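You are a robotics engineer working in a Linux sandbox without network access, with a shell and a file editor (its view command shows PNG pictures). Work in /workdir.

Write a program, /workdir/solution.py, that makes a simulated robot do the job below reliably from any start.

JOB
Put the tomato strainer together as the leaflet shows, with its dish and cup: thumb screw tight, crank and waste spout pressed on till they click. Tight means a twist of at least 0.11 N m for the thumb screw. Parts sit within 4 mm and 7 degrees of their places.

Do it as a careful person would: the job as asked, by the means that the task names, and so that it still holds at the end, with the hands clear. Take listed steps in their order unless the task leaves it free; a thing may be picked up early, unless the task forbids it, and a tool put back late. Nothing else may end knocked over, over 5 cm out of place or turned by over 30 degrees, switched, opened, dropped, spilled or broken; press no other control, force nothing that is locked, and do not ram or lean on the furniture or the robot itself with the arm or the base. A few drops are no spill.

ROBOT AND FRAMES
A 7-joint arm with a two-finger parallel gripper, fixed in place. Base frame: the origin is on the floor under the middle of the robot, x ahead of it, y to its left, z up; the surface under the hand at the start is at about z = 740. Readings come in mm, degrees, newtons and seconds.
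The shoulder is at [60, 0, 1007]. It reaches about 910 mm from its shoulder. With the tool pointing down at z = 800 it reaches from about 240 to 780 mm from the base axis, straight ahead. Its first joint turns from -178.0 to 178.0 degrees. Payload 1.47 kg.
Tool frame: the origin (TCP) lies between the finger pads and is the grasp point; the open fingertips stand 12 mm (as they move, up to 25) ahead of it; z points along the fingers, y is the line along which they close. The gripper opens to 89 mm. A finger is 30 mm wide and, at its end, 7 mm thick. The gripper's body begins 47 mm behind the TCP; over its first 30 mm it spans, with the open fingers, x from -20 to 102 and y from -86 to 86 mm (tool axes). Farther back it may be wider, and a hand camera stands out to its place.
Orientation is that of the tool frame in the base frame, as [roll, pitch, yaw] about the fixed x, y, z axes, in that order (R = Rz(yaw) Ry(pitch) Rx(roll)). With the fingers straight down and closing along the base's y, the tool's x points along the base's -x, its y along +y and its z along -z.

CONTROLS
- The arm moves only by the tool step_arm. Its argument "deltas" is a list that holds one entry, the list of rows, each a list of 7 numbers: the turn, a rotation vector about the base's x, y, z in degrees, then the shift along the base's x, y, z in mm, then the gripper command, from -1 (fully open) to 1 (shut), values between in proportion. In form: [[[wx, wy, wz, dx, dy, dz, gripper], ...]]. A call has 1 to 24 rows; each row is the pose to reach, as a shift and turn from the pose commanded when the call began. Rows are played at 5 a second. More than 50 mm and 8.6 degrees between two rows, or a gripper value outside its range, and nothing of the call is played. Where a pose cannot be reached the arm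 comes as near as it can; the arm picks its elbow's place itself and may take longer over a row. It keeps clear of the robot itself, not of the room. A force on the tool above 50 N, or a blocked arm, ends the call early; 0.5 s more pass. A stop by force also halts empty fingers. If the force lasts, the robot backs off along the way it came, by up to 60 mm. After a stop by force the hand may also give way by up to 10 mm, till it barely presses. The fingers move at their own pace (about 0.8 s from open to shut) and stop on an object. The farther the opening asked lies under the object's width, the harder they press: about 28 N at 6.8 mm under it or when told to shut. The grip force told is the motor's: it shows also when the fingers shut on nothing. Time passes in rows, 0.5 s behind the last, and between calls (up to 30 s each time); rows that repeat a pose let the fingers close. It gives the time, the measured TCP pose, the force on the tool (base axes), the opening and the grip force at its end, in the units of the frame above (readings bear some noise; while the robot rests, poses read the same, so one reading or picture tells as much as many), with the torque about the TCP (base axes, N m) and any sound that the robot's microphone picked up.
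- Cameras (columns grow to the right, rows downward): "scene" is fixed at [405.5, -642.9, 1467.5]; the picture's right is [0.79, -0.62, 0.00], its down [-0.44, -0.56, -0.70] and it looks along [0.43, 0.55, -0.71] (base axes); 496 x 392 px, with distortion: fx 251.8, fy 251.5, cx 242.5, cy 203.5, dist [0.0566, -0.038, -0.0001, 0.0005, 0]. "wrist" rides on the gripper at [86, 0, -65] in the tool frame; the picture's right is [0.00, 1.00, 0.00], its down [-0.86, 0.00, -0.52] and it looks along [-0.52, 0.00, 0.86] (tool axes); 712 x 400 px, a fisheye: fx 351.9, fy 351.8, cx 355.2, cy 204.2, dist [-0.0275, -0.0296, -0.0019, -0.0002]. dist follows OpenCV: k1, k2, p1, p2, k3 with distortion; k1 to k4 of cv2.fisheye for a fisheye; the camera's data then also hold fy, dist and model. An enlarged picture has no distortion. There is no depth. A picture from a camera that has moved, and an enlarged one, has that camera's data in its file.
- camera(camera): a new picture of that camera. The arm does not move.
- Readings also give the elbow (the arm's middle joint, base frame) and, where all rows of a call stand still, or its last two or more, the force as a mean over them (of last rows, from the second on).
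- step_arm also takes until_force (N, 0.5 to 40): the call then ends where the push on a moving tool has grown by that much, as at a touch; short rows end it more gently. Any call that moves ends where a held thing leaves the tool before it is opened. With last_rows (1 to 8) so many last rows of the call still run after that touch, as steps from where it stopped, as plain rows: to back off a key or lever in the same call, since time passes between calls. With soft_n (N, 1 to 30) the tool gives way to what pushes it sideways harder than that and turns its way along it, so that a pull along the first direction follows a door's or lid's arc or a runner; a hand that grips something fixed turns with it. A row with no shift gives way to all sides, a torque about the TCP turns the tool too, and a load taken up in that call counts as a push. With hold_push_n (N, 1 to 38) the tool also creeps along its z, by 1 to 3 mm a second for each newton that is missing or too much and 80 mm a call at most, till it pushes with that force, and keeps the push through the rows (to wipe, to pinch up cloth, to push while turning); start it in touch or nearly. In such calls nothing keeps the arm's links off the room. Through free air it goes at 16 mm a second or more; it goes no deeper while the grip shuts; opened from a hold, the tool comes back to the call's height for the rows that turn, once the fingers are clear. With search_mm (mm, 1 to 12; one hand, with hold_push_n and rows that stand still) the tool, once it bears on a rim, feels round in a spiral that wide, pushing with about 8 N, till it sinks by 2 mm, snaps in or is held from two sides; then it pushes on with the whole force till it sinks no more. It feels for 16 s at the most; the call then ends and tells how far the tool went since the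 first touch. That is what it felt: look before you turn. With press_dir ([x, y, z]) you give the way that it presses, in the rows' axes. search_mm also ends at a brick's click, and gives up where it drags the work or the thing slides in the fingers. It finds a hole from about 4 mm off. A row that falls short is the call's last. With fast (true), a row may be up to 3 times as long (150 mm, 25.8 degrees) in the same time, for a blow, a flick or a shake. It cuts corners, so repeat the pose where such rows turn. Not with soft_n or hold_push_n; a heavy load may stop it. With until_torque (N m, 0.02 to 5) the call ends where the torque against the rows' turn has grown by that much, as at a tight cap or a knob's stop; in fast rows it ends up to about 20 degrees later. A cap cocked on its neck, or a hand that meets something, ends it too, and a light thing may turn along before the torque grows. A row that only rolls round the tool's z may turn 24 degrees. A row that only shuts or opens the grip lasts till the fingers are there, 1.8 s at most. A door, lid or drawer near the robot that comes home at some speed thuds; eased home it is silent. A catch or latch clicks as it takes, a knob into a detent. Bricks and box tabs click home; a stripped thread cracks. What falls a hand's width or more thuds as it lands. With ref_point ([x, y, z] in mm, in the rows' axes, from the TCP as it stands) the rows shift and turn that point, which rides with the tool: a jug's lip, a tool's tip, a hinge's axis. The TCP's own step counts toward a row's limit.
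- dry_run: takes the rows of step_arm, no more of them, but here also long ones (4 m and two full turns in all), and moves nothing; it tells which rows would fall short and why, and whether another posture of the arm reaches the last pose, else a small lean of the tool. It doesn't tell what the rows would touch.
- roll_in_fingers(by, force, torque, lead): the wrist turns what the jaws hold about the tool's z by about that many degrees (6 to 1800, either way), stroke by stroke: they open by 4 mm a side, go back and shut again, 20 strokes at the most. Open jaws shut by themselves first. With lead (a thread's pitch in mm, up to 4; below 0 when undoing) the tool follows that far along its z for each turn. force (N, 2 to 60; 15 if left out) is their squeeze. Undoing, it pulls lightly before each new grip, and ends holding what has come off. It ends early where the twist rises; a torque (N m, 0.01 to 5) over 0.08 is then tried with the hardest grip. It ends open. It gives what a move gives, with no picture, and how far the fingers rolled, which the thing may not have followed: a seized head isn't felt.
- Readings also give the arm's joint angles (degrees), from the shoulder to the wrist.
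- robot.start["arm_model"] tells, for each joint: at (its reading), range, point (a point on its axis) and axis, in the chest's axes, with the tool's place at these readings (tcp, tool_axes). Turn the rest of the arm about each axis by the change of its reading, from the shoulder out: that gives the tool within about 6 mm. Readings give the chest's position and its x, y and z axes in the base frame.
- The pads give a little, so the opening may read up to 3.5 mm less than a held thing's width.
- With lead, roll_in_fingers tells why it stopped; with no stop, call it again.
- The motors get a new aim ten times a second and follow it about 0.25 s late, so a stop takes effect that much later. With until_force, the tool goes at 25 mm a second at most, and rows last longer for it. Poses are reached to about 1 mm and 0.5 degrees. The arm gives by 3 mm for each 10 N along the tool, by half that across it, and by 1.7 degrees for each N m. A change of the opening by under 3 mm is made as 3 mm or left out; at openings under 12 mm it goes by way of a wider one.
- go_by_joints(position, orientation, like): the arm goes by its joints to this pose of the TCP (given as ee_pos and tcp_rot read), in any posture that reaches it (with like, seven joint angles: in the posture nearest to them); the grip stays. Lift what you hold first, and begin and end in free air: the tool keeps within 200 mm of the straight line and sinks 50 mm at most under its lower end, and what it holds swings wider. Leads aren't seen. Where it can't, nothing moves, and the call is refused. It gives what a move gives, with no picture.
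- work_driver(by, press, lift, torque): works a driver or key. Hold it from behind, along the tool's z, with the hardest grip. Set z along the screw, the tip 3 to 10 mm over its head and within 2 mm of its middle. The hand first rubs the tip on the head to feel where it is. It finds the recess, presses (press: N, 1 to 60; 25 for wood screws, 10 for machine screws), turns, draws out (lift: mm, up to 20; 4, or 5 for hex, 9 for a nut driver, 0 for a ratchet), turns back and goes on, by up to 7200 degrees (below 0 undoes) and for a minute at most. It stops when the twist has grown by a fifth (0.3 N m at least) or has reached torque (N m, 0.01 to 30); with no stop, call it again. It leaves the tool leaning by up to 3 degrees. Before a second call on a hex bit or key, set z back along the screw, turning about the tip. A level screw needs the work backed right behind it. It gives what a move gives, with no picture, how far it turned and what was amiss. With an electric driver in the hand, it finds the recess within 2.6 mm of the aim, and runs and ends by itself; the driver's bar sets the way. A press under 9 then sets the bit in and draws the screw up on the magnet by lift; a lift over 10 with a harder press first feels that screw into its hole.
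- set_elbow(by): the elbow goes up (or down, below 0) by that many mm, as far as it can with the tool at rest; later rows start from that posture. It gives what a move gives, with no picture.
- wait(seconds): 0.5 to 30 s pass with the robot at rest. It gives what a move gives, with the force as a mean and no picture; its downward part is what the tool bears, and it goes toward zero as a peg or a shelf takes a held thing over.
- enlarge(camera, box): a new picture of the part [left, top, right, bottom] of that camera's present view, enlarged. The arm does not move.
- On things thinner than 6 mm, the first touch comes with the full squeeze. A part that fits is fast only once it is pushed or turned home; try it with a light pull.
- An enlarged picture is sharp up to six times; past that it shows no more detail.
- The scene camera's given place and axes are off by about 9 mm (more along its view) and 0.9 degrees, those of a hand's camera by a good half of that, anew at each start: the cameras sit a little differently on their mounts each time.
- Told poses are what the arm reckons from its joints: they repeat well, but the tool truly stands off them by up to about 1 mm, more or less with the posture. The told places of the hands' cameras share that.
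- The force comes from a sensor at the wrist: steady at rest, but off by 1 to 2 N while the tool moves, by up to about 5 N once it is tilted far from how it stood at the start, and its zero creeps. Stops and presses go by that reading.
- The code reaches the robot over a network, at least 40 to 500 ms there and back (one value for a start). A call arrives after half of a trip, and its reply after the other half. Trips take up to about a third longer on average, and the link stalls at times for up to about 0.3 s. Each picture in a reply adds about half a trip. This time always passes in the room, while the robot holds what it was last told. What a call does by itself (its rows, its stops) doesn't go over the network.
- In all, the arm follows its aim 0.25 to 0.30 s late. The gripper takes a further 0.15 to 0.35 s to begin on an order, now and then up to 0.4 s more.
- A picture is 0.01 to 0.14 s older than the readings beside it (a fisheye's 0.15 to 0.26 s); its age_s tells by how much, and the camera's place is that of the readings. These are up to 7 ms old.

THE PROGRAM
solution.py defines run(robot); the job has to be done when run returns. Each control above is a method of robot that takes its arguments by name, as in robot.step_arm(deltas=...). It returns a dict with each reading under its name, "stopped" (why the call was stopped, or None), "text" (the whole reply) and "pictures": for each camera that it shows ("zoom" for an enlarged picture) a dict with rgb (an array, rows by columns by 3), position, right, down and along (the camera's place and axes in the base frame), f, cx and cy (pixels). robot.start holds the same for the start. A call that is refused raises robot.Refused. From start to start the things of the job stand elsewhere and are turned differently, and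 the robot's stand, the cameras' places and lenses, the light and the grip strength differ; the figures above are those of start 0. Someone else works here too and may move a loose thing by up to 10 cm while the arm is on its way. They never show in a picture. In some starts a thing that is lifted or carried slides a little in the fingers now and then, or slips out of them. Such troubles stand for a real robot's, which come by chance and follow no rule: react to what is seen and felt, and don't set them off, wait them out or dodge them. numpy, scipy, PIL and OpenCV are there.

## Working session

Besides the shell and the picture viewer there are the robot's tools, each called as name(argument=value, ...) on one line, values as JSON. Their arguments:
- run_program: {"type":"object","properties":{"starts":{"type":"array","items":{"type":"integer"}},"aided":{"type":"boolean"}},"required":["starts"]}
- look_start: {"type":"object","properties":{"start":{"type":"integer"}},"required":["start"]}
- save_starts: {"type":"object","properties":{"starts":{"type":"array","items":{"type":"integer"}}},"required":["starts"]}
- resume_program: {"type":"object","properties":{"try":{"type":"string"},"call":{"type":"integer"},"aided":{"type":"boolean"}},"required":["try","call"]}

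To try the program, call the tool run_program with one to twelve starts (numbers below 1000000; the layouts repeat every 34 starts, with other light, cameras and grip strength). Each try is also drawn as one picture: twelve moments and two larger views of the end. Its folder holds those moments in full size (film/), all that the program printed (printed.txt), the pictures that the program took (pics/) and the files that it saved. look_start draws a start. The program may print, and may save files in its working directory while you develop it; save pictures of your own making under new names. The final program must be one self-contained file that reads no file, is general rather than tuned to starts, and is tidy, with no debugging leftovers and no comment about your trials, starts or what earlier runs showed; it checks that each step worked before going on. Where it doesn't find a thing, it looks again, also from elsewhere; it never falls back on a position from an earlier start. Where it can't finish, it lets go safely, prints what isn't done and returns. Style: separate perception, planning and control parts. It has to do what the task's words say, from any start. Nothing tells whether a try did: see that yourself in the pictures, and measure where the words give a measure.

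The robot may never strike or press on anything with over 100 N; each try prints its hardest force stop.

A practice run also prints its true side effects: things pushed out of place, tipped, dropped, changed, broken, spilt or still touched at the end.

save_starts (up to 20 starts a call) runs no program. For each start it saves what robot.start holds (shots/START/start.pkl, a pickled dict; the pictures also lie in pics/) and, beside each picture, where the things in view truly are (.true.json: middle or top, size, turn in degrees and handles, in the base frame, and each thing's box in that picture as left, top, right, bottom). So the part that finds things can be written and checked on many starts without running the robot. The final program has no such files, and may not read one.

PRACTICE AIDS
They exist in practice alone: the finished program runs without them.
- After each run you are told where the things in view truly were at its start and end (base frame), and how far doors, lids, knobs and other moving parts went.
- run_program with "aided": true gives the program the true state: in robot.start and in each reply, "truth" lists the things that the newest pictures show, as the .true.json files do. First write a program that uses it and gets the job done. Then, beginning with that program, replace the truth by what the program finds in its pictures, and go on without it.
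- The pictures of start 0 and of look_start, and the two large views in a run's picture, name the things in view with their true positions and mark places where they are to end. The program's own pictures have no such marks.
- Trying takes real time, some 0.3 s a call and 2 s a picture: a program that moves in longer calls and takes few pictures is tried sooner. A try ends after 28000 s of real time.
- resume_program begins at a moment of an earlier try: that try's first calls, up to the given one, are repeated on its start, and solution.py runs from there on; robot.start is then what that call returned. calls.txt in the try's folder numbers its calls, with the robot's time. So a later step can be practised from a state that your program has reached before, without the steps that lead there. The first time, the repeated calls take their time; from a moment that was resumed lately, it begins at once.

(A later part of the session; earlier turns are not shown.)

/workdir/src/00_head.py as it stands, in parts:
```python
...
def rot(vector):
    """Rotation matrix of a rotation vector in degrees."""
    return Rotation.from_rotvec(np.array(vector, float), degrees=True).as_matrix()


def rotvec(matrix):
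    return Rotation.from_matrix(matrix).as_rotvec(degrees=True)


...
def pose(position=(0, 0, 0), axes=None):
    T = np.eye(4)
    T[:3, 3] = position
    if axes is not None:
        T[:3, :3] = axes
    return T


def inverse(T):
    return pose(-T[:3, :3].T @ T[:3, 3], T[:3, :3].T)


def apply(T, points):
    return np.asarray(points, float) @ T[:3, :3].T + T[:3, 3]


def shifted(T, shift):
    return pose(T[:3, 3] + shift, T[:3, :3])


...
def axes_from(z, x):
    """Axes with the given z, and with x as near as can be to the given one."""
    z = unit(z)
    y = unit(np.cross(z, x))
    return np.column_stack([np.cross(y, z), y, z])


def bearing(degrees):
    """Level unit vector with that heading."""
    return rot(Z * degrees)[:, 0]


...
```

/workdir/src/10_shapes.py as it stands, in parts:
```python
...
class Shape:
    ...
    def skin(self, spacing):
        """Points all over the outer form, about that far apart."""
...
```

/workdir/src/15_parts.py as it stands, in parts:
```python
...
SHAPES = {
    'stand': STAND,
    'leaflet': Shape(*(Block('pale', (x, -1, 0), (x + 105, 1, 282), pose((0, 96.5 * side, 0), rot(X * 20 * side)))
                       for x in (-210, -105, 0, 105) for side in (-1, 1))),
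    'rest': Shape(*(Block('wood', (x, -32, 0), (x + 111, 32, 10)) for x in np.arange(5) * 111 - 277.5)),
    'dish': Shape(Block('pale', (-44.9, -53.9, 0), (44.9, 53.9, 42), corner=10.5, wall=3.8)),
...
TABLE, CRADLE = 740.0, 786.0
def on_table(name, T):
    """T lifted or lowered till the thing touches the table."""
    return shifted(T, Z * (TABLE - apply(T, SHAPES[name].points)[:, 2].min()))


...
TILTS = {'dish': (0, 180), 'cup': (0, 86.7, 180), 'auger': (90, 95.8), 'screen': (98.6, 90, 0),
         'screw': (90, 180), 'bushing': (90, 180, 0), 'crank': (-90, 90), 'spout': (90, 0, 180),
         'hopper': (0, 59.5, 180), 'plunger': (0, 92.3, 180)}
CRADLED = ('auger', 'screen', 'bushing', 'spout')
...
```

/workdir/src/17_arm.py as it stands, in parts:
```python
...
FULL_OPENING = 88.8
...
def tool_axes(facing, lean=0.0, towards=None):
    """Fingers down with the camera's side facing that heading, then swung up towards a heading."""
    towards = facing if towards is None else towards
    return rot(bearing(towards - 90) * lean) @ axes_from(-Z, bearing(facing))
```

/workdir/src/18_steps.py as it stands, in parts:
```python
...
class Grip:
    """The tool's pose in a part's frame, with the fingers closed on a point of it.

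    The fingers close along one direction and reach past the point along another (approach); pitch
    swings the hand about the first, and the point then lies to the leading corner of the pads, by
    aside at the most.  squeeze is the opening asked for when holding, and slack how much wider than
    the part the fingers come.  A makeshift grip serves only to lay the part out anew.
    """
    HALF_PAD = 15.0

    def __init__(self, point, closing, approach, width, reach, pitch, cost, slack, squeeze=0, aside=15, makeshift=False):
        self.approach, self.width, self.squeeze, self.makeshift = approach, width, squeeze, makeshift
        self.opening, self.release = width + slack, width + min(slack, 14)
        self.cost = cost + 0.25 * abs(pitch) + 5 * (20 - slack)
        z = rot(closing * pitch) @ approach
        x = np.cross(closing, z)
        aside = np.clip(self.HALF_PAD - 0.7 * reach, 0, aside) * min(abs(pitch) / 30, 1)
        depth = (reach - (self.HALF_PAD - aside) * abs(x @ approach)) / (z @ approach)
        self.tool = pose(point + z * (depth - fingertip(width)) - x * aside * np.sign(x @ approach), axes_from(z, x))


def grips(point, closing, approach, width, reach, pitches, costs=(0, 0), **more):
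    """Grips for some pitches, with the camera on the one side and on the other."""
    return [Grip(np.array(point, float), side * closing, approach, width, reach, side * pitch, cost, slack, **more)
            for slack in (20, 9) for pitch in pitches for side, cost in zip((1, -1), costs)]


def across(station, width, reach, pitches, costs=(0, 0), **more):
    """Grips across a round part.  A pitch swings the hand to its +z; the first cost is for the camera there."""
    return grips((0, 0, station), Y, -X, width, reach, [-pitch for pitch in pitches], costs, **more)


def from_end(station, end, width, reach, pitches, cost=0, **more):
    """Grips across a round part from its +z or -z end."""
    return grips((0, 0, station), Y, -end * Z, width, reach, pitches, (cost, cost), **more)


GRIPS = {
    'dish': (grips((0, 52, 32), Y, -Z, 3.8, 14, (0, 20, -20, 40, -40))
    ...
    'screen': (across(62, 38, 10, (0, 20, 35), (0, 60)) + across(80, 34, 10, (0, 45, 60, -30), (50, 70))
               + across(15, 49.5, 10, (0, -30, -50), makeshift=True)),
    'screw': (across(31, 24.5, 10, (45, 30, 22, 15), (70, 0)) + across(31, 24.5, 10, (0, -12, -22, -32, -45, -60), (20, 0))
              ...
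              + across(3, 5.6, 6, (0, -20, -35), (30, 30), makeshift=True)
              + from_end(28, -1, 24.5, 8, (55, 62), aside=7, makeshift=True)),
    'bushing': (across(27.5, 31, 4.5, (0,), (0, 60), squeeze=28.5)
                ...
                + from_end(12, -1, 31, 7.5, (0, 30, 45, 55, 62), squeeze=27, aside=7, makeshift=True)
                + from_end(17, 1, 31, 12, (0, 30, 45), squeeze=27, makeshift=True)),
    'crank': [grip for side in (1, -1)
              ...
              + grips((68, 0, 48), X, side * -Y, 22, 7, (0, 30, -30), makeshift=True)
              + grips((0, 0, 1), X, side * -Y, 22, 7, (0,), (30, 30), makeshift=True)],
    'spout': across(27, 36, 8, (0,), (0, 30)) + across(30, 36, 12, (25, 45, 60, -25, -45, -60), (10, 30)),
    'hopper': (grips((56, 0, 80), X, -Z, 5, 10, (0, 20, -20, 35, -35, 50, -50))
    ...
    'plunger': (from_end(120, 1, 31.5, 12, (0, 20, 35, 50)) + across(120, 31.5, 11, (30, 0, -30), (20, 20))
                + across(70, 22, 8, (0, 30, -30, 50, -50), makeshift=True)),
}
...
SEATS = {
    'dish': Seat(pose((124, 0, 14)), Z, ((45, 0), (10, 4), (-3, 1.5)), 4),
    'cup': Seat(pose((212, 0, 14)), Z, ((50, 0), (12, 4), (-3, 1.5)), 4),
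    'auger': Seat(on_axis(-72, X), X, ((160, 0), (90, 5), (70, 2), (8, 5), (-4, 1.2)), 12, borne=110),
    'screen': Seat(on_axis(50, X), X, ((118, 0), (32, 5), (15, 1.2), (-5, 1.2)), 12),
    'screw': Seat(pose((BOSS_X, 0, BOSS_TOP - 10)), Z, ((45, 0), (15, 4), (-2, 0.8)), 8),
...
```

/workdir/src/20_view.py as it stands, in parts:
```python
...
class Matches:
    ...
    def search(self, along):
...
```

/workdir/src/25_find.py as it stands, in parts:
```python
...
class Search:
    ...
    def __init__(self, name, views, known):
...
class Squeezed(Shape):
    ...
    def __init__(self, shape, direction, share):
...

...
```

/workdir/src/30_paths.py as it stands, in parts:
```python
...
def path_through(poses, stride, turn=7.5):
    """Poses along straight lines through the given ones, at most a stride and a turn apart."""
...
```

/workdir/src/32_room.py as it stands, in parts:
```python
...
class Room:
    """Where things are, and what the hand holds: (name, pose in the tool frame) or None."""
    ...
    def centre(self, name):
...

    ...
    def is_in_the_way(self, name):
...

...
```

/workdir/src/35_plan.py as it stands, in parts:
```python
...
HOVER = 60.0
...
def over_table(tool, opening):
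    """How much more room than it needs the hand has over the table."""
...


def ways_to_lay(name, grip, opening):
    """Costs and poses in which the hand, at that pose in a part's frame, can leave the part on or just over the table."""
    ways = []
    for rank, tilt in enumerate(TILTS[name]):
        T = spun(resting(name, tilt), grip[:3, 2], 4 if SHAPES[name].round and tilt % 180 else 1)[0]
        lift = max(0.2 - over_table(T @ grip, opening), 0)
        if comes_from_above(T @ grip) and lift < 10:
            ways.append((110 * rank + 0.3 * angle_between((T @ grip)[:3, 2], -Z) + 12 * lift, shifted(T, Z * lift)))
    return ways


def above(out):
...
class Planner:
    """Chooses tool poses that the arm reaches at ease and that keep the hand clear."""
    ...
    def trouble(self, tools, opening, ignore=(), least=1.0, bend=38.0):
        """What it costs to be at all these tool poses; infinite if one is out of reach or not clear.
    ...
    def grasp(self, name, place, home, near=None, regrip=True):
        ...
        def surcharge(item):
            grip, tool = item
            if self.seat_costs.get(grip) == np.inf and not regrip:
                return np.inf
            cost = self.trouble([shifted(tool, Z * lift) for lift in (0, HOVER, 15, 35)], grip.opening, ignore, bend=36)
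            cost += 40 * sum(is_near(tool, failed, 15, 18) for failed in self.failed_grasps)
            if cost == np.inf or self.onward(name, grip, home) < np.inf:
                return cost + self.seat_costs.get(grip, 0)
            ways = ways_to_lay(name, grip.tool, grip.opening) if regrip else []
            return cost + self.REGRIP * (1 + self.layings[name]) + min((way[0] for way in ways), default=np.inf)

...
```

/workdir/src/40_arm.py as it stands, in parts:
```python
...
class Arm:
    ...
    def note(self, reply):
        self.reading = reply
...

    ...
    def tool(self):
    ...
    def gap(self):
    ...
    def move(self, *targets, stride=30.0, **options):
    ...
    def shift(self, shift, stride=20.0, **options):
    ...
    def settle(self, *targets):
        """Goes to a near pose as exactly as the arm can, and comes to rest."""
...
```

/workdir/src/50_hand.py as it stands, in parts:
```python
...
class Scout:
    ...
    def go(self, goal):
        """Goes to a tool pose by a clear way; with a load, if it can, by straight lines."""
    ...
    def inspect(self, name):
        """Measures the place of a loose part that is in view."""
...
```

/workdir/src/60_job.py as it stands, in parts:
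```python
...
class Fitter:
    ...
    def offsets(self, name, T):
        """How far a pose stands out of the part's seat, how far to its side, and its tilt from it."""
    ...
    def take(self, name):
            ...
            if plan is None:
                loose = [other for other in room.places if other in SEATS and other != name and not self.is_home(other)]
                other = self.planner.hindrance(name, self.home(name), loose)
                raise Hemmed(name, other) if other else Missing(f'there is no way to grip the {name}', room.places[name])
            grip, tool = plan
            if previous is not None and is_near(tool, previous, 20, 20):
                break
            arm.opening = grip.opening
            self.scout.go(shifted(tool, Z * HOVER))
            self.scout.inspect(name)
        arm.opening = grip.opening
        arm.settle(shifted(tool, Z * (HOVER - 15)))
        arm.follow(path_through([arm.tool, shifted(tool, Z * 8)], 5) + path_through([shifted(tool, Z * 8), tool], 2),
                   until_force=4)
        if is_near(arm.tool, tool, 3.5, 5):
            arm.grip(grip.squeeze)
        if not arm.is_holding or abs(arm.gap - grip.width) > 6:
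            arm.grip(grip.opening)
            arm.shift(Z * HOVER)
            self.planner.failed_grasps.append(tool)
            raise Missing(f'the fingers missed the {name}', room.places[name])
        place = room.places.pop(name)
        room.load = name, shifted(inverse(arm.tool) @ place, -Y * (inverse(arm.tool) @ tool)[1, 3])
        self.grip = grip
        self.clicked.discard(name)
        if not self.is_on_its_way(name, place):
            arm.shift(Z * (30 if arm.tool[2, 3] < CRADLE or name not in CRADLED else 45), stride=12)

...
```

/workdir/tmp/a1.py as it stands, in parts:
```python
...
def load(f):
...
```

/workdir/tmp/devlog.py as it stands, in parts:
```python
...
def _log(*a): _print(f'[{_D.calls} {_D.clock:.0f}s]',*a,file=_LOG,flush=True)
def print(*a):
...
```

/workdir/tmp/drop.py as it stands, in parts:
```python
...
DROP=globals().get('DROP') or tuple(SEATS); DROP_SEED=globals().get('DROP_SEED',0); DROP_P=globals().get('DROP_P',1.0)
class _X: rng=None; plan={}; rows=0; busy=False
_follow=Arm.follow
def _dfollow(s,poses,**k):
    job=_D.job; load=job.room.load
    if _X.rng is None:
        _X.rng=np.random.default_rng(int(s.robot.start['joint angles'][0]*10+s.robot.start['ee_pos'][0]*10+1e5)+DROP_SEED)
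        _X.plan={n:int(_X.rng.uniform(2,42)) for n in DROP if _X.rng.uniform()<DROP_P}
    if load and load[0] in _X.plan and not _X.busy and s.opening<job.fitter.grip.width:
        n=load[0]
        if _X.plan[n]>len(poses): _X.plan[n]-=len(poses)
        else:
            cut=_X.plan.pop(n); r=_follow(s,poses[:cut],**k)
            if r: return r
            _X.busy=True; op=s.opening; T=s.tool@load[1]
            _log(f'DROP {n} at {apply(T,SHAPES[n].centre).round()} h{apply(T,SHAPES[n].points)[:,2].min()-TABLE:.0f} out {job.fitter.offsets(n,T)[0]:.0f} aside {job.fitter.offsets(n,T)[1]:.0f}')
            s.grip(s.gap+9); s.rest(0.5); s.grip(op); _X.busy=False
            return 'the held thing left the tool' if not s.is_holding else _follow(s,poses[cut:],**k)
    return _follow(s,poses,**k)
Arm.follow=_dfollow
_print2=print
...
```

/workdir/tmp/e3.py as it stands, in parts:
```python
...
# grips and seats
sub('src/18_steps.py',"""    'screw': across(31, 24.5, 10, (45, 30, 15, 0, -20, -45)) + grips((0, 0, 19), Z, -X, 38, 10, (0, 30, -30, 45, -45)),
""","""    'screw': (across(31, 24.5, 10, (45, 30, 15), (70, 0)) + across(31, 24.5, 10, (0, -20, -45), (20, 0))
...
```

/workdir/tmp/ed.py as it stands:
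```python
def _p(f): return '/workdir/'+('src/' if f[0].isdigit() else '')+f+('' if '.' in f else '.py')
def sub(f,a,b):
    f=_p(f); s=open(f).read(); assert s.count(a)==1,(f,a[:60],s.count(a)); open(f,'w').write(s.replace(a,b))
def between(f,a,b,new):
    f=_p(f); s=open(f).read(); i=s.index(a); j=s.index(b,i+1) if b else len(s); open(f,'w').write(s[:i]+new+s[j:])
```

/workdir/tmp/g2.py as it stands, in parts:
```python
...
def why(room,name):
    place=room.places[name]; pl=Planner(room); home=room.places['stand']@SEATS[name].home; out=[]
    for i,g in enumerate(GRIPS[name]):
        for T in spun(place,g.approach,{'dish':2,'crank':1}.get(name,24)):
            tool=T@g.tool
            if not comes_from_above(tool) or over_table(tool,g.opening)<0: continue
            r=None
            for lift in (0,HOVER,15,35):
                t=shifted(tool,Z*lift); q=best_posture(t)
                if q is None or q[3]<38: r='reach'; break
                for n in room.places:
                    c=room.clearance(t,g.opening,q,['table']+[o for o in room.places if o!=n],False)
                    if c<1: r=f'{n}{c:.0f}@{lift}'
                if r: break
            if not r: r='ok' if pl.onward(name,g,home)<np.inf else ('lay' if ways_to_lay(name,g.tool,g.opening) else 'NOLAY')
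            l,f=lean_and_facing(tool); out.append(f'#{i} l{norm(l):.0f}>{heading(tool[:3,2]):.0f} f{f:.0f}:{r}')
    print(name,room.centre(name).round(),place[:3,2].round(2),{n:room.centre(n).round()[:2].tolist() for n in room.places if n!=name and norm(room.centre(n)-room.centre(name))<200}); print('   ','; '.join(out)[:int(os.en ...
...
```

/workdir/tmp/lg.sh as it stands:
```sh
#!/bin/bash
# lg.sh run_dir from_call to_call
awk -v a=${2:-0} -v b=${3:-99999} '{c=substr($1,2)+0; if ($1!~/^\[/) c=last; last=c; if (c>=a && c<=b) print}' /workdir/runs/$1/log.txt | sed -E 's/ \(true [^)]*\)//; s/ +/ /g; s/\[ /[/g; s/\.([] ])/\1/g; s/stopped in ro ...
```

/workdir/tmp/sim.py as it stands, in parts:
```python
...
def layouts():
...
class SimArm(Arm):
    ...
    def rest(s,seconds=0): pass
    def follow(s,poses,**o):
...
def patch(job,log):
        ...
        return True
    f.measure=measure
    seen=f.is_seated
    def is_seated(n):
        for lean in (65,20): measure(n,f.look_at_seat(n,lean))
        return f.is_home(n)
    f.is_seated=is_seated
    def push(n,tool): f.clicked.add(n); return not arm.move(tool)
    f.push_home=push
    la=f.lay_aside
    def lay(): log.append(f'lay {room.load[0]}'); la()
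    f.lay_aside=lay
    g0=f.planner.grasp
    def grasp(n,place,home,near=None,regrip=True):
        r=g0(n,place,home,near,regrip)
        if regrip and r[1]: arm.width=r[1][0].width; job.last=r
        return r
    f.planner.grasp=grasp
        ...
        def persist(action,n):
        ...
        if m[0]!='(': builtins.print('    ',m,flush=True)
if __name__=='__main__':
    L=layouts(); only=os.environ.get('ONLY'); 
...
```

```bash
cd /workdir/tmp && sed -i 's/def push(n,tool): /def push(n,tool,lead): /' sim.py && sed -n 60,140p sim.py && cat > aw.py <<'E'
from sim import *
from g2 import why
L=layouts(); keys=[k for k in L if k!=10]
def fallen(name,seed):
    rng=np.random.default_rng(seed); places,table=L[keys[seed%len(keys)]]; room=Room(); room.places=dict(places); room.table=table; S=places['stand']
    for n in SEATS:
        if n==name: break
        room.places[n]=S@SEATS[n].home
    for n in ('plunger','hopper'):
        if n!=name and name in('bushing','crank') and room.is_in_the_way(n): room.places.pop(n)
    room.places.pop(name,None); sh=SHAPES[name]; skin=sh.skin(4)
    at=apply(S@SEATS[name].home,sh.centre)+S[:3,:3]@SEATS[name].out*15
    while True:
        R=rot(Z*rng.uniform(0,360))@rot(X*rng.choice(TILTS[name]))
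        if rng.uniform()<0.35: R=rot(bearing(rng.uniform(0,360))*rng.uniform(5,45))@R
        c=at+rng.normal(0,45,3); T=on_table(name,pose(c-R@sh.centre,R))
        for h in range(0,16 if name!='spout' else 50,1):
            P=shifted(T,Z*h)
            if room.gap(apply(P,skin),('table',),3)>0: room.places[name]=P; return room
if __name__=='__main__':
  for name in sys.argv[1].split(','):
    bad=[]; t0=time.time(); N=int(sys.argv[2]); kinds=Counter()
    for seed in range(N):
        room=fallen(name,seed); pl=Planner(room); c,plan=pl.grasp(name,room.places[name],room.places['stand']@SEATS[name].home)
        if plan is None: bad.append(f"{seed}:{apply(inverse(room.places['stand']),room.centre(name)).round().astype(int).tolist()}".replace(' ',''))
    print(name,f'{len(bad)}/{N} {(time.time()-t0)/N:.1f}s',*bad,flush=True)
E
export OMP_NUM_THREADS=1; (python3 aw.py crank,screw,plunger 40 > aw0.txt & python3 aw.py bushing,spout,screen 40 > aw1.txt; wait); cat aw0.txt aw1.txt
```

```text
        return r
    f.planner.grasp=grasp
    lg=f.let_go
    def let_go():
        n=room.load[0]; lg(); arm.width=None; low=apply(room.places[n],SHAPES[n].points)[:,2].min()
        if low<TABLE: room.places[n]=shifted(room.places[n],Z*(TABLE-low))
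    f.let_go=let_go
    def search(n,last,likely): raise SystemExit(f'LOST {n}')
    sc.search=search
    job.stats={}
    def way(s,manner,strain):
        t=time.time(); r=WAY(s,manner,strain); start,goal=s.stations[:2]; job.rt+=time.time()-t
        if r is None:
            job.stats['no'+manner.__name__]=job.stats.get('no'+manner.__name__,0)+1
            if strain==np.inf:
                log.append(f'NO ROUTE {manner.__name__} {desc(start)} -> {desc(goal)} {s.least.round()} load {room.load and room.load[0]}')
                pickle.dump((room.places,room.load,room.table,start,s.joints,goal,s.opening,0),open('/workdir/tmp/noroute.pkl','wb'))
        elif os.environ.get('V') and room.load:
            builtins.print('  ',room.load[0],manner.__name__,f'{time.time()-t:.1f}s',' > '.join(f"{apply(T@room.load[1],SHAPES[room.load[0]].centre).round()[:2]} h{s.height(T):.0f}" for T in [start]+[l[0][-1] for l in r]))
        return r
    Router.way=way; job.rt=0
    def survey():
        for spot in sc.SURVEY: sc.overlook(spot)
        stand=room.places['stand']; ahead=heading(stand[:3,1])
        for target,distance,facing,lean in CAL: sc.face(apply(stand,target),distance,ahead+facing,lean)
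    sc.survey=survey
CAL=(((-10,0,110),260,90,10),((20,0,120),230,0,0),((90,0,30),400,0,31),((30,0,120),260,0,55),((50,0,110),250,-90,0))
def disturb(room,name,rng,anyhow,far=100):
    T0=room.places.pop(name); c0=apply(T0,SHAPES[name].centre)
    for _ in range(500):
        ways=attitudes(name)[name in CRADLED:]
        way=ways[rng.integers(len(ways) if name!='dish' else 1)] if anyhow else ways[0]
        T=turned(way,Z*rng.uniform(0,360),(0,0,0)) if anyhow else T0; c=c0+bearing(rng.uniform(0,360))*rng.uniform(30,far)
        T=shifted(T,(c-apply(T,SHAPES[name].centre))*(1,1,0)); pts=apply(T,part_skin(name))
        if room.gap(pts,('table',))>(1 if anyhow else 10) and min(room.from_table_edge(p) for p in pts[::15])>20: room.places[name]=T; return True
    room.places[name]=T0; return False
LOOSE=('block','hopper','dish','cup','crank','plunger','screw')
def synth(room,L,rng):
    stand=room.places['stand'][:3,3]
    for n in LOOSE: room.places.pop(n,None)
    for n in LOOSE:
        for _ in range(3000):
            P=L[rng.choice(sorted(L))][0]
            if n not in P: continue
            c=apply(P[n],SHAPES[n].centre)
            if n=='screw' and P[n][0,3]-P['stand'][0,3]>250: continue
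            c=c-P['stand'][:3,3]+stand+rng.normal(0,60 if n not in('block','crank') else 25,3)
            T=P[n] if n=='block' else turned(P[n],Z*(rng.normal(0,12) if n=='crank' else rng.uniform(0,360)),(0,0,0))
            T=shifted(T,(c-apply(T,SHAPES[n].centre))*(1,1,0)); pts=apply(T,part_skin(n))
            if 380<norm(c[:2])<(915 if n=='hopper' else 875) and room.gap(pts*(1,1,0)+Z*750,('table',))>(12 if n in('hopper','cup','crank') else 25) and room.gap(pts,('table',))>12 and min(room.from_table_edge(p) for p in pts[::9])>12 and not room.is_over('leaflet',c,20): room.places[n]=T; break
        else: raise SystemExit('no place for '+n)
def play(L,mode,seed,only=None):

    keys=sorted(L); s=keys[seed%len(keys)]; rng=np.random.default_rng(seed); log=[]
    job=Job(FakeRobot()); room=job.room; room.places={k:v.copy() for k,v in L[s][0].items()}; room.table=L[s][1]; patch(job,log)
    dev.print=lambda m:log.append(m) if 'is in its place' not in m else None
    if mode=='synth' or os.environ.get('SYNTH'): synth(room,L,rng)
    pickle.dump((room.places,room.table),open(f'/tmp/lay_{mode}{seed}.pkl','wb'))
    if mode!='plain':
        p0=job.persist; did=set()
        def persist(action,n):
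            if n not in did and action.__name__ in('place','tighten_screw') and (mode!='moved' or n not in CRADLED) and (only is None or n in only):
                did.add(n); mode=='synth' or disturb(room,n,rng,mode=='dropped' or n in CRADLED); T=room.places[n]; job.now=f'{n} at {room.centre(n).round()} z {T[:3,2].round(2)}'
                k=len(log); keep=(dict(room.places),room.table,job.arm.T,job.arm.q)
                try: ok=p0(action,n)
                except SystemExit as e: log.append(str(e)); ok=False
                if not ok:
                    pickle.dump(keep,open(f'/tmp/fail_{mode}{seed}_{n}.pkl','wb'))
                    log[k:]=['FAIL '+job.now+': '+' | '.join(dict.fromkeys(log[k:]))[:330]]
                    room.load=None; job.arm.width=None; room.places[n]=job.fitter.home(n); job.arm.T=pose((450,0,1100),tool_axes(0)); job.arm.q=best_posture(job.arm.T)
                else: log[k:]=[f'({n} x{len(log)-k})'] if len(log)>k else []
                return True
            return p0(action,n)
        job.persist=persist
    t=time.time()
    try: job.work(); job.withdraw()
    except (Mishap,SystemExit) as e: log.append(f'STOP {e}')
    builtins.print(f'seed {seed} layout {s} done {len(job.done)} {time.time()-t:.0f}s route {job.rt:.0f}s {job.stats}',*[m for m in log if m[0]=='('],flush=True)
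    for m in dict.fromkeys(log+job.arm.notes):
        if m[0]!='(': builtins.print('    ',m,flush=True)
if __name__=='__main__':
crank 9/40 0.3s 1:[-80,20,30] 4:[-30,30,24] 5:[-155,19,11] 9:[-155,30,11] 16:[-128,-17,26] 17:[-102,-10,24] 18:[-88,42,29] 27:[-95,-8,21] 32:[-75,29,24]
screw 23/40 2.0s 1:[185,45,25] 3:[30,63,31] 5:[66,25,32] 6:[49,18,32] 7:[57,-21,24] 8:[65,34,31] 9:[51,37,32] 10:[51,8,28] 14:[50,40,31] 16:[19,-84,10] 17:[55,-18,25] 18:[55,6,32] 20:[57,-3,25] 22:[21,-72,34] 25:[61,35,32] 26:[46,61,29] 27:[51,1,24] 28:[50,-24,25] 29:[60,-7,32] 31:[28,-44,25] 32:[111,-93,19] 36:[55,-40,25] 37:[62,50,35]
plunger 14/40 1.8s 1:[50,95,62] 3:[-33,63,77] 5:[-32,53,78] 6:[48,8,51] 7:[-90,-29,69] 11:[4,70,37] 12:[14,-85,70] 13:[67,57,77] 25:[-47,42,78] 26:[-17,61,78] 28:[-17,63,77] 33:[-8,-52,72] 34:[-39,-52,78] 35:[-65,33,77]
bushing 11/40 1.7s 2:[-43,44,32] 3:[-40,10,29] 5:[-108,19,16] 8:[-54,34,23] 10:[-46,28,26] 16:[-81,-17,13] 17:[29,-57,29] 26:[-53,-19,30] 27:[-48,-8,29] 28:[-70,-24,28] 37:[59,24,28]
spout 14/40 1.3s 0:[130,16,49] 5:[138,19,37] 6:[143,-6,44] 8:[124,-2,43] 9:[138,30,43] 13:[130,3,44] 15:[126,15,43] 16:[144,-84,31] 22:[134,21,36] 29:[55,42,55] 31:[135,80,27] 35:[231,43,39] 36:[139,-11,44] 38:[191,90,24]
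screen 6/40 2.1s 4:[49,11,46] 16:[75,-84,39] 26:[51,31,36] 32:[168,-93,33] 35:[69,85,33] 37:[221,-52,33]
```

```bash
cd /workdir && for f in runs/0{18,19,2[0-9],30}_start*/log.txt; do grep -q "left the tool\|slipped" $f && { echo "== $f"; grep -E -B4 "left the tool" $f | grep -E "took|carry|left the tool|held " | sed -E 's/ err .*//; s/; the commanded.*F/ F/; s/ +/ /g' | cut -c1-150 | head -5; grep -E -A3 "left the tool" $f | grep search | head -2; }; done 2>/dev/null; echo; echo SLIDES; for f in runs/02[2-9]_start*/log.txt; do python3 - $f <<'E'
import sys,re
out=[];took=None
for l in open(sys.argv[1]):
    m=re.match(r'\[(\d+) (\d+)s\]',l)
    if not m: continue
    if ' took ' in l: took=int(m[2]); k=0
    h=re.search(r'held (\w+) q=.*change \[(.*?)\]',l)
    if h and took is not None:
        v=[float(x) for x in h[2].split()]; k+=1
        if max(map(abs,v[:3]))>2.5 and k>1: out.append(f'{h[1]}#{k}@{int(m[2])-took}s')
if out: print(sys.argv[1][5:-8],*out[:6],end=' | ')
E
done
```

```text
== runs/021_start2/log.txt
[111 206s] step_arm stopped in row 4: the held thing left the tool F [0. 0.1 0.4] gap 0.0
[113 207s]  search screen [466.6 -74.5 831.5]
== runs/022_start3/log.txt
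[268 643s] step_arm stopped in row 2: the held thing left the tool F [ 0.2 -0.3 0. ] gap 28.4
[270 644s]  search bushing [473.5 472.3 769.3]
== runs/023_start5/log.txt
[285 790s] step_arm stopped in row 3: the held thing left the tool F [ 0. -0.4 -0.1] gap 30.1
[312 845s] took crank gap 6.7 27.6
[314 846s] held crank q=0.82 gap 6.7 change [ 0.1 0. 0.5 0.7 -0.3 0.1]
[317 856s] step_arm stopped in row 4: the held thing left the tool F [0.3 0. 0.7] gap 0.0
[317 856s]  search crank [ 625.5 -249.4  894.4]
== runs/025_start5/log.txt
[229 641s] step_arm stopped in row 3: the held thing left the tool F [ 0. -0.4 0.1] gap 29.1
[254 694s] took crank gap 6.7 28.3
[256 695s] held crank q=0.86 gap 6.7 change [-0.1 0.3 0.5 1.1 -0.6 0. ]
[257 699s] step_arm stopped in row 5: the held thing left the tool F [ 0.5 -0.5 -0.7] gap 0.0
[257 699s]  search crank [423.3 421.8 933.6]
== runs/028_start12/log.txt
== runs/029_start14/log.txt
[195 484s] step_arm stopped in row 3: the held thing left the tool F [0.1 0.1 0.2] gap 31.6
[197 487s]  search bushing [409.8  46.7 786.4] 0
== runs/029_start16/log.txt

SLIDES
023_start2 dish#2@16s | 023_start5 screw#2@18s screw#2@18s | 023_start8 cup#2@10s screw#2@14s | 025_start12 auger#2@11s auger#2@11s bushing#3@25s | 025_start5 dish#2@15s | 025_start8 screw#2@13s crank#2@8s | 028_start12 cup#2@10s bushing#3@25s | 028_start5 auger#2@18s screw#3@15s | 029_start13 auger#3@44s screen#2@8s | 029_start19 dish#2@16s | 
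```

```bash
cd /workdir && W=160 tmp/lg.sh 029_start14 168 260 | grep -v "^\[.*lying" | sed -E 's/ +/ /g' | head -50; echo; grep -B7 -A3 "slipped" runs/029_start16/log.txt | sed -E 's/ +/ /g' | cut -c1-160;  grep -B5 -A1 "slipped" runs/028_start12/log.txt | sed -E 's/ +/ /g' | cut -c1-160
```

```text
[168 436s] seated screw q=0.90 offsets [-6.7 0.4 0.2] in stand [63.2 0.4 128.1] err [0.4 -0.3 -0.6]
[168 436s] tighten True
[168 436s] PRINT The screw is in its place.
[168 436s] STEP clear_away hopper cpu 32
[168 436s] grasp hopper cost 6 #0 [697 117 834] lean 0>0 face 15
[173 444s] grasp hopper cost 8 #0 [697 117 834] lean 0>-148 face 16
[177 452s] took hopper gap 5.5 26.9
[179 454s] held hopper q=0.96 gap 5.5 change [-0.7 0.5 0.8 0.5 -0.1 0 ] err [-0.3 0.8 -0 ]
[179 454s] laying hopper [761 21 835] lean 0>-96 face -15
[179 454s] carry line [681 170] h29 > [775 75] h40
[182 462s] step_arm row 14: force [] F [-0.2 -0.2 0.5] gap 5.5
[186 467s] STEP place bushing cpu 35
[186 467s] grasp bushing cost 23 #0 [413 79 806] lean 0>42 face 87
[192 477s] grasp bushing cost 23 #0 [411 74 806] lean 0>-93 face 87
[195 484s] step_arm row 3: the held thing left the tool; the commanded pose is now the measured one [] F [0.1 0.1 0.2] gap 31.6
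[197 487s] PRINT Trying again: the fingers missed the bushing.
[197 487s] search bushing [409.8 46.7 786.4] 0
[217 514s] anyhow bushing q=0.84 z [0.05, 1.0, -0.0] err [-0.4 -0.1 0.3]
[217 514s] confirm bushing [415.1 49.2 756 ] True
[217 514s] grasp bushing cost 77 #0 [421 74 803] lean 30>178 face 87
[221 531s] grasp bushing cost 77 #0 [421 75 803] lean 30>178 face 87
[225 544s] took bushing gap 28.3 0.1
[227 545s] PRINT Trying again: the bushing slipped out of the fingers.
[227 545s] search bushing [409.2 46.9 829.4] 0
[247 573s] anyhow bushing q=0.85 z [0.03, 1.0, -0.01] err [-0.4 0.2 0.1]
[247 573s] confirm bushing [408.9 49.5 756 ] True
[247 573s] grasp bushing cost 77 #0 [414 75 804] lean 30>180 face 88
[251 588s] grasp bushing cost 77 #0 [414 75 804] lean 30>179 face 88
[255 597s] took bushing gap 28.8 0.1
[257 598s] PRINT Trying again: the bushing slipped out of the fingers.
[257 598s] search bushing [401.1 48 829.4] 0

[201 491s] step_arm stopped in row 14: force [] F [ 0.4 -0.1 0.5] gap 6.1
[205 496s] lying hopper q=0.89 moved [-0.9 0.1 -0.1] 1deg err [-0.3 0.2 -0.1] (true [575.0, 525.0, 784.0] 41.0/0)
[205 496s] STEP place bushing cpu 45
[205 496s] grasp bushing cost 35 #0 [418. 197. 806.] lean 0>43 face 88
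[210 503s] lying bushing q=0.88 moved [-0.2 -0.5 0.1] 0deg err [ 0. -0.2 0.1] (true [417.0, 180.0, 786.0] -6.0/90)
[210 503s] grasp bushing cost 36 #0 [418. 197. 806.] lean 0>-92 face 88
[214 512s] took bushing gap 29.2 8.5
[216 513s] PRINT Trying again: the bushing slipped out of the fingers.
[216 513s] search bushing [417.5 169.3 831.5] 0
[235 538s] lying bushing q=0.12 moved [ 1.6 -0.6 0.8] 9deg err [ 4.4 1.9 -29.2] (true [418.0, 179.0, 786.0] -176.0/90)
[235 538s] lying bushing q=0.85 moved [0.1 0.3 0.1] 0deg err [-0.4 0.4 0.1] (true [418.0, 179.0, 786.0] -176.0/90)
[224 619s] STEP place crank cpu 80
[224 619s] grasp crank cost 15 #44 [417. 366. 769.] lean 0>77 face -13
[229 628s] lying crank q=0.94 moved [-0.2 0.7 -0.3] 1deg err [ 0.3 0.4 -0.2] (true [419.0, 379.0, 751.0] 166.0/90)
[229 628s] grasp crank cost 14 #44 [417. 365. 768.] lean 0>-8 face -14
[233 637s] took crank gap 0.0 3.7
[235 638s] PRINT Trying again: the crank slipped out of the fingers.
[235 638s] search crank [377.5 353. 780.8] 0
```

```bash
cd /workdir/tmp && python3 - <<'E'
from ed import *
sub('18_steps','''GRIPS = {''','''def last_resort(width, *points):
    """Shallow grips at many pitches, at points on axes along z, for a part that has fallen into a corner."""
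    return [grip for point in points for turn in (range(0, 360, 30) if len(point) == 3 else (90,))
            for grip in grips((0, 0, *point)[-3:], bearing(turn), bearing(turn + 90), width, 4.5, range(-60, 61, 20), (60, 60),
                              squeeze=width - 5, makeshift=True)]


GRIPS = {''')
sub('18_steps','''+ across(15, 49.5, 10, (0, -30, -50), makeshift=True)),''','''+ across(15, 49.5, 10, (0, -30, -50), makeshift=True) + last_resort(26, (102,))),''')
sub('18_steps','''+ from_end(28, -1, 24.5, 8, (55, 62), aside=7, makeshift=True)),''','''+ from_end(28, -1, 24.5, 8, (55, 62), aside=7, makeshift=True) + last_resort(24.5, (31,))),''')
sub('18_steps','''+ from_end(17, 1, 31, 12, (0, 30, 45), squeeze=27, makeshift=True)),''','''+ from_end(17, 1, 31, 12, (0, 30, 45), squeeze=27, makeshift=True) + last_resort(32, (15,))),''')
sub('18_steps','''(30, 30), makeshift=True)],''','''(30, 30), makeshift=True)] + last_resort(22, (68, 0, 52), (0, 0, 8)),''')
sub('18_steps','''+ across(70, 22, 8, (0, 30, -30, 50, -50), makeshift=True)),''','''+ across(70, 22, 8, (0, 30, -30, 50, -50), makeshift=True) + last_resort(27, (12,)) + last_resort(31.5, (121,))),''')
sub('18_steps','''(25, 45, 60, -25, -45, -60), (10, 30)),''','''(25, 45, 60, -25, -45, -60), (10, 30)) + last_resort(36, (8,), (42,)),''')
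sub('35_plan','''    return ways

''','''    T = on_table(name, pose(axes=tool_axes(0)) @ inverse(grip))
    return ways or [(400, shifted(T, Z * max(0.2 - over_table(T @ grip, opening), 0)))]

''')
E
export OMP_NUM_THREADS=1; (python3 aw.py crank,screw,plunger 40 > aw0.txt & python3 aw.py bushing,spout,screen 40 > aw1.txt; wait); cat aw0.txt aw1.txt
```

```text
crank 3/40 0.5s 4:[-30,30,24] 5:[-155,19,11] 18:[-88,42,29]
screw 22/40 2.6s 1:[185,45,25] 3:[30,63,31] 5:[66,25,32] 6:[49,18,32] 7:[57,-21,24] 8:[65,34,31] 9:[51,37,32] 10:[51,8,28] 14:[50,40,31] 17:[55,-18,25] 18:[55,6,32] 20:[57,-3,25] 22:[21,-72,34] 25:[61,35,32] 26:[46,61,29] 27:[51,1,24] 28:[50,-24,25] 29:[60,-7,32] 31:[28,-44,25] 32:[111,-93,19] 36:[55,-40,25] 37:[62,50,35]
plunger 6/40 3.2s 3:[-33,63,77] 5:[-32,53,78] 6:[48,8,51] 25:[-47,42,78] 26:[-17,61,78] 28:[-17,63,77]
bushing 9/40 2.0s 2:[-43,44,32] 3:[-40,10,29] 5:[-108,19,16] 8:[-54,34,23] 16:[-81,-17,13] 26:[-53,-19,30] 27:[-48,-8,29] 28:[-70,-24,28] 37:[59,24,28]
spout 9/40 2.4s 0:[130,16,49] 5:[138,19,37] 6:[143,-6,44] 9:[138,30,43] 15:[126,15,43] 22:[134,21,36] 29:[55,42,55] 35:[231,43,39] 36:[139,-11,44]
screen 4/40 2.7s 4:[49,11,46] 26:[51,31,36] 32:[168,-93,33] 35:[69,85,33]
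```

```bash
cd /workdir/tmp && python3 - <<'E'
from ed import *
sub('18_steps','''the part the fingers come.  A makeshift grip serves only to lay the part out anew.''','''the part the fingers come.  A makeshift grip serves only to lay the part out anew.  The hand comes
    and goes upright, or if aslant, along its fingers.''')
sub('18_steps','''    def __init__(self, point, closing, approach, width, reach, pitch, cost, slack, squeeze=0, aside=15, makeshift=False):
        self.approach, self.width, self.squeeze, self.makeshift = approach, width, squeeze, makeshift
''','''    def __init__(self, point, closing, approach, width, reach, pitch, cost, slack,
                 squeeze=0, aside=15, makeshift=False, aslant=False):
        self.approach, self.width, self.squeeze, self.makeshift, self.aslant = approach, width, squeeze, makeshift, aslant
''')
sub('18_steps','''axes_from(z, x))


def grips(''','''axes_from(z, x))

    def drawn_back(self, tool, far):
        return shifted(tool, far * (-tool[:3, 2] if self.aslant else Z))


def grips(''')
sub('18_steps','squeeze=width - 5, makeshift=True)]','squeeze=width - 5, makeshift=True, aslant=True)]')
sub('35_plan','self.trouble([shifted(tool, Z * lift) for lift in (0, HOVER, 15, 35)], grip.opening','self.trouble([grip.drawn_back(tool, far) for far in (0, HOVER, 15, 35)], grip.opening')
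sub('60_job','''            self.scout.go(shifted(tool, Z * HOVER))
            self.scout.inspect(name)
        arm.opening = grip.opening
        arm.settle(shifted(tool, Z * (HOVER - 15)))
        arm.follow(path_through([arm.tool, shifted(tool, Z * 8)], 5) + path_through([shifted(tool, Z * 8), tool], 2),
                   until_force=4)''','''            self.scout.go(grip.drawn_back(tool, HOVER))
            self.scout.inspect(name)
        arm.opening, close = grip.opening, grip.drawn_back(tool, 8)
        arm.settle(grip.drawn_back(tool, HOVER - 15))
        arm.follow(path_through([arm.tool, close], 5) + path_through([close, tool], 2), until_force=4)''')
sub('60_job','''            arm.shift(Z * HOVER)
            self.planner.failed''','''            arm.move(grip.drawn_back(arm.tool, HOVER), stride=20)
            self.planner.failed''')
sub('60_job','''            arm.shift(Z * (30 if arm.tool[2, 3] < CRADLE or name not in CRADLED else 45), stride=12)''','''            arm.move(grip.drawn_back(arm.tool, 30 if arm.tool[2, 3] < CRADLE or name not in CRADLED else 45), stride=12)''')
E
export OMP_NUM_THREADS=1; (python3 aw.py crank,screw,plunger 40 > aw0.txt & python3 aw.py bushing,spout,screen 40 > aw1.txt; wait); cat aw0.txt aw1.txt
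```

```text
crank 2/40 0.6s 4:[-30,30,24] 18:[-88,42,29]
screw 22/40 2.7s 1:[185,45,25] 3:[30,63,31] 5:[66,25,32] 6:[49,18,32] 7:[57,-21,24] 8:[65,34,31] 9:[51,37,32] 10:[51,8,28] 14:[50,40,31] 17:[55,-18,25] 18:[55,6,32] 20:[57,-3,25] 22:[21,-72,34] 25:[61,35,32] 26:[46,61,29] 27:[51,1,24] 28:[50,-24,25] 29:[60,-7,32] 31:[28,-44,25] 32:[111,-93,19] 36:[55,-40,25] 37:[62,50,35]
plunger 4/40 3.2s 5:[-32,53,78] 6:[48,8,51] 25:[-47,42,78] 28:[-17,63,77]
bushing 7/40 2.3s 2:[-43,44,32] 3:[-40,10,29] 5:[-108,19,16] 8:[-54,34,23] 26:[-53,-19,30] 27:[-48,-8,29] 37:[59,24,28]
spout 6/40 2.3s 5:[138,19,37] 9:[138,30,43] 22:[134,21,36] 29:[55,42,55] 35:[231,43,39] 36:[139,-11,44]
screen 4/40 2.6s 4:[49,11,46] 26:[51,31,36] 32:[168,-93,33] 35:[69,85,33]
```

```bash
cd /workdir/tmp && sed -i 's/t=shifted(tool,Z\*lift); q=/t=g.drawn_back(tool,lift); q=/' g2.py && cat > aw2.py <<'E'
from aw import *
import re,io,contextlib
for a in sys.argv[1:]:
    n,s=a.split(':'); room=fallen(n,int(s)); b=io.StringIO(); os.environ['N']='1000000'
    with contextlib.redirect_stdout(b): why(room,n)
    t=b.getvalue(); R=re.findall(r':([a-zA-Z]+)(-?\d+)?(@\d+)?',t.split('\n')[1]); print(a,t.split('\n')[0][:60],Counter(r[0]+r[2] for r in R).most_common(6), 'best',sorted({int(r[1]) for r in R if r[1]})[-3:])
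E
python3 aw2.py screw:3 screw:26 screw:22 screw:31 screw:32 screw:1 bushing:5 bushing:2 spout:35 screen:32
```

```text
screw:3 screw [683. 191. 772.] [-0. -0. -1.] {'stand': [620.0, 121.0 [('reach', 162), ('screen@0', 144), ('auger@0', 45), ('dish@0', 15), ('screw@0', 12), ('bushing@0', 6)] best [-2, -1, 0]
screw:26 screw [631. 173. 769.] [-0.33  0.89 -0.31] {'stand': [570.0, [('screen@0', 360), ('reach', 110), ('auger@0', 70), ('stand@0', 19), ('dish@0', 11), ('screw@0', 8)] best [-1, 0, 1]
screw:22 screw [548. 200. 775.] [ 0.33 -0.23 -0.92] {'stand': [620.0, [('screen@0', 226), ('reach', 72), ('rest@0', 37), ('screw@0', 12), ('bushing@0', 5), ('auger@0', 5)] best [-1, 0, 1]
screw:31 screw [526.  41. 765.] [-0.57 -0.82  0.  ] {'stand': [570.0, [('screen@0', 384), ('auger@0', 104), ('stand@0', 46), ('bushing@0', 39), ('dish@0', 12), ('screw@0', 10)] best [-1, 0, 1]
screw:32 screw [477. 209. 759.] [-0. -0. -1.] {'stand': [570.0, 221.0 [('rest@0', 74), ('screen@0', 45), ('reach', 24), ('screw@0', 18), ('dish@0', 14), ('cup@0', 8)] best [-1, 0, 1]
screw:1 screw [666. -66. 765.] [0.98 0.19 0.  ] {'stand': [620.0, 21 [('screen@0', 326), ('cup@0', 100), ('reach', 96), ('dish@0', 70), ('screw@0', 10)] best [-2, -1, 0]
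bushing:5 bushing [689. 278. 756.] [-0.94 -0.34  0.  ] {'hopper': [690 [('auger@0', 56), ('reach', 46), ('hopper@0', 8), ('rest@0', 6)] best [-4, -3, -2]
bushing:2 bushing [665. 262. 772.] [ 0.8  -0.4  -0.44] {'stand': [620. [('auger@0', 170), ('reach', 94), ('stand@0', 26), ('screen@0', 20), ('screw@0', 8)] best [-2, -1, 1]
spout:35 spout [ 713. -112.  779.] [-0.  0. -1.] {'stand': [670.0, 21 [('reach', 260), ('cup@0', 144), ('screen@0', 134), ('screw@0', 34), ('bushing@0', 4)] best [-1, 0, 1]
screen:32 screen [477. 152. 773.] [-0.21 -0.98  0.  ] {'stand': [570.0 [('rest@0', 162), ('cup@0', 52), ('auger@0', 39), ('dish@0', 21), ('screen@0', 20), ('spout@0', 6)] best [-1, 0, 1]
```

```bash
cd /workdir/tmp && python3 - <<'E'
from ed import *
between('18_steps','def last_resort','GRIPS = {','''def last_resort(width, *points, turns=(90,)):
    """Shallow grips from many sides, round axes along z through the points, for a part that has fallen into a corner."""
    return [grip for point, turn in product(points, turns) for approach in (bearing(turn + 90), Z, -Z)
            for grip in grips(point, bearing(turn), approach, width, 4.5, (0, 20, -20, 40, -40), (60, 60),
                              squeeze=width - 5, makeshift=True, aslant=True)]


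''')
sub('18_steps','last_resort(26, (102,))','last_resort(26, Z * 102)')
sub('18_steps','last_resort(24.5, (31,))','last_resort(24.5, Z * 31)')
sub('18_steps','last_resort(32, (15,))','last_resort(32, Z * 15)')
sub('18_steps','last_resort(22, (68, 0, 52), (0, 0, 8))','last_resort(22, (68, 0, 58), Z * 8, turns=range(0, 360, 30))')
sub('18_steps','last_resort(27, (12,)) + last_resort(31.5, (121,))','last_resort(27, Z * 8) + last_resort(31.5, Z * 121)')
sub('18_steps','last_resort(36, (8,), (42,))','last_resort(36, Z * 8, Z * 42)')
E
export OMP_NUM_THREADS=1; (python3 aw.py crank,screw,plunger 40 > aw0.txt & python3 aw.py bushing,spout,screen 40 > aw1.txt; wait); cat aw0.txt aw1.txt; python3 -c "
import time; t=time.time()
from dev import *
print(time.time()-t,{k:len(v) for k,v in GRIPS.items()})"
```

```text
crank 2/40 0.6s 4:[-30,30,24] 5:[-155,19,11]
screw 21/40 3.6s 1:[185,45,25] 3:[30,63,31] 5:[66,25,32] 6:[49,18,32] 7:[57,-21,24] 8:[65,34,31] 9:[51,37,32] 10:[51,8,28] 14:[50,40,31] 17:[55,-18,25] 18:[55,6,32] 20:[57,-3,25] 25:[61,35,32] 26:[46,61,29] 27:[51,1,24] 28:[50,-24,25] 29:[60,-7,32] 31:[28,-44,25] 32:[111,-93,19] 36:[55,-40,25] 37:[62,50,35]
plunger 2/40 5.6s 5:[-32,53,78] 28:[-17,63,77]
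bushing 6/40 3.6s 2:[-43,44,32] 3:[-40,10,29] 5:[-108,19,16] 8:[-54,34,23] 28:[-70,-24,28] 37:[59,24,28]
spout 6/40 4.8s 0:[130,16,49] 5:[138,19,37] 9:[138,30,43] 15:[126,15,43] 22:[134,21,36] 29:[55,42,55]
screen 4/40 2.8s 4:[49,11,46] 26:[51,31,36] 32:[168,-93,33] 35:[69,85,33]
0.4946403503417969 {'dish': 40, 'cup': 40, 'auger': 40, 'screen': 100, 'screw': 148, 'bushing': 128, 'crank': 1528, 'spout': 148, 'hopper': 44, 'plunger': 168}
```

```bash
cd /workdir/tmp && python3 - <<'E'
s=open('drop.py').read()
s=s.replace("int(_X.rng.uniform(2,42))","int(_X.rng.uniform(*DROP_ROWS))").replace("class _X:","DROP_ROWS=globals().get('DROP_ROWS',(1,12))\nclass _X:")
a=s.index("            cut=_X.plan.pop(n)"); b=s.index("    return _follow(s,poses,**k)\nArm")
s=s[:a]+'''            cut=_X.plan.pop(n); _X.busy=True; op=s.opening; start=s.tool; P=poses[:min(cut+2,20)]; P=P+[P[-1]]*max(cut+3-len(P),0)
            cmd=lambda o:float(np.clip(1-2*o/FULL_OPENING,-1,1))
            rows=[[*rotvec(T[:3,:3]@start[:3,:3].T),*(T[:3,3]-start[:3,3]),cmd(op if i<cut-1 else s.gap+10)] for i,T in enumerate(P)]
            s.note(s.robot.step_arm(deltas=[np.round(rows,4).tolist()],**k)); T=s.tool@load[1]
            _log(f'DROP {n} at {apply(T,SHAPES[n].centre).round()} h{apply(T,SHAPES[n].points)[:,2].min()-TABLE:.0f} out {job.fitter.offsets(n,T)[0]:.0f} aside {job.fitter.offsets(n,T)[1]:.0f}')
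            s.rest(0.5); s.grip(op); _X.busy=False
            return 'the held thing left the tool' if not s.is_holding else _follow(s,poses[len(P):],**k)
'''+s[b:]
open('drop.py','w').write(s)
s=open('sim.py').read()
s=s.replace("def persist(action,n):","def persist(action,n,**k):").replace("in('place','tighten_screw')","=='fit'").replace("p0(action,n)","p0(action,n,**k)").replace("k=len(log); keep","k0=len(log); keep").replace("log[k:]","log[k0:]").replace("len(log)-k}","len(log)-k0}").replace("len(log)>k ","len(log)>k0 ")
s=s.replace("    f.push_home=push\n","    f.push_home=push; f.droop=lambda:2.0\n")
open('sim.py','w').write(s)
E
export OMP_NUM_THREADS=1; (python3 sim.py plain 0 1 2 3 4 5 6 7 8 9 > s0.txt 2>&1 & python3 sim.py plain 11 12 13 14 15 16 17 18 19 > s1.txt 2>&1; wait); cat s0.txt s1.txt | cut -c1-200
```

```text
seed 0 layout 0 done 10 35s route 12s {}
     lay screw
     lay plunger
seed 1 layout 1 done 10 28s route 13s {}
     lay plunger
seed 2 layout 2 done 10 21s route 11s {}
seed 3 layout 3 done 10 37s route 13s {}
     lay screw
     lay plunger
seed 4 layout 4 done 10 27s route 14s {}
seed 5 layout 5 done 4 19s route 4s {}
     lay screw
     Trouble with the screw: no pose of the hand is in reach and clear.
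seed 6 layout 6 done 10 25s route 10s {}
     lay hopper
seed 7 layout 7 done 10 34s route 13s {}
     lay screw
     lay plunger
seed 8 layout 8 done 10 35s route 13s {}
     lay screw
     lay hopper
seed 9 layout 9 done 10 28s route 13s {}
     lay hopper
seed 11 layout 11 done 10 26s route 11s {}
     lay screw
seed 12 layout 12 done 10 31s route 14s {}
     lay screw
seed 13 layout 13 done 10 35s route 14s {}
     Trouble with the screw: the plunger keeps the hand from the screw.
     lay plunger
     lay screw
seed 14 layout 14 done 10 29s route 14s {}
     lay hopper
seed 15 layout 15 done 10 36s route 13s {}
     lay screw
     lay hopper
seed 16 layout 16 done 10 31s route 12s {}
     lay plunger
     lay hopper
seed 17 layout 17 done 10 30s route 11s {}
     lay screw
seed 18 layout 18 done 10 21s route 9s {}
seed 19 layout 19 done 10 23s route 11s {}
```

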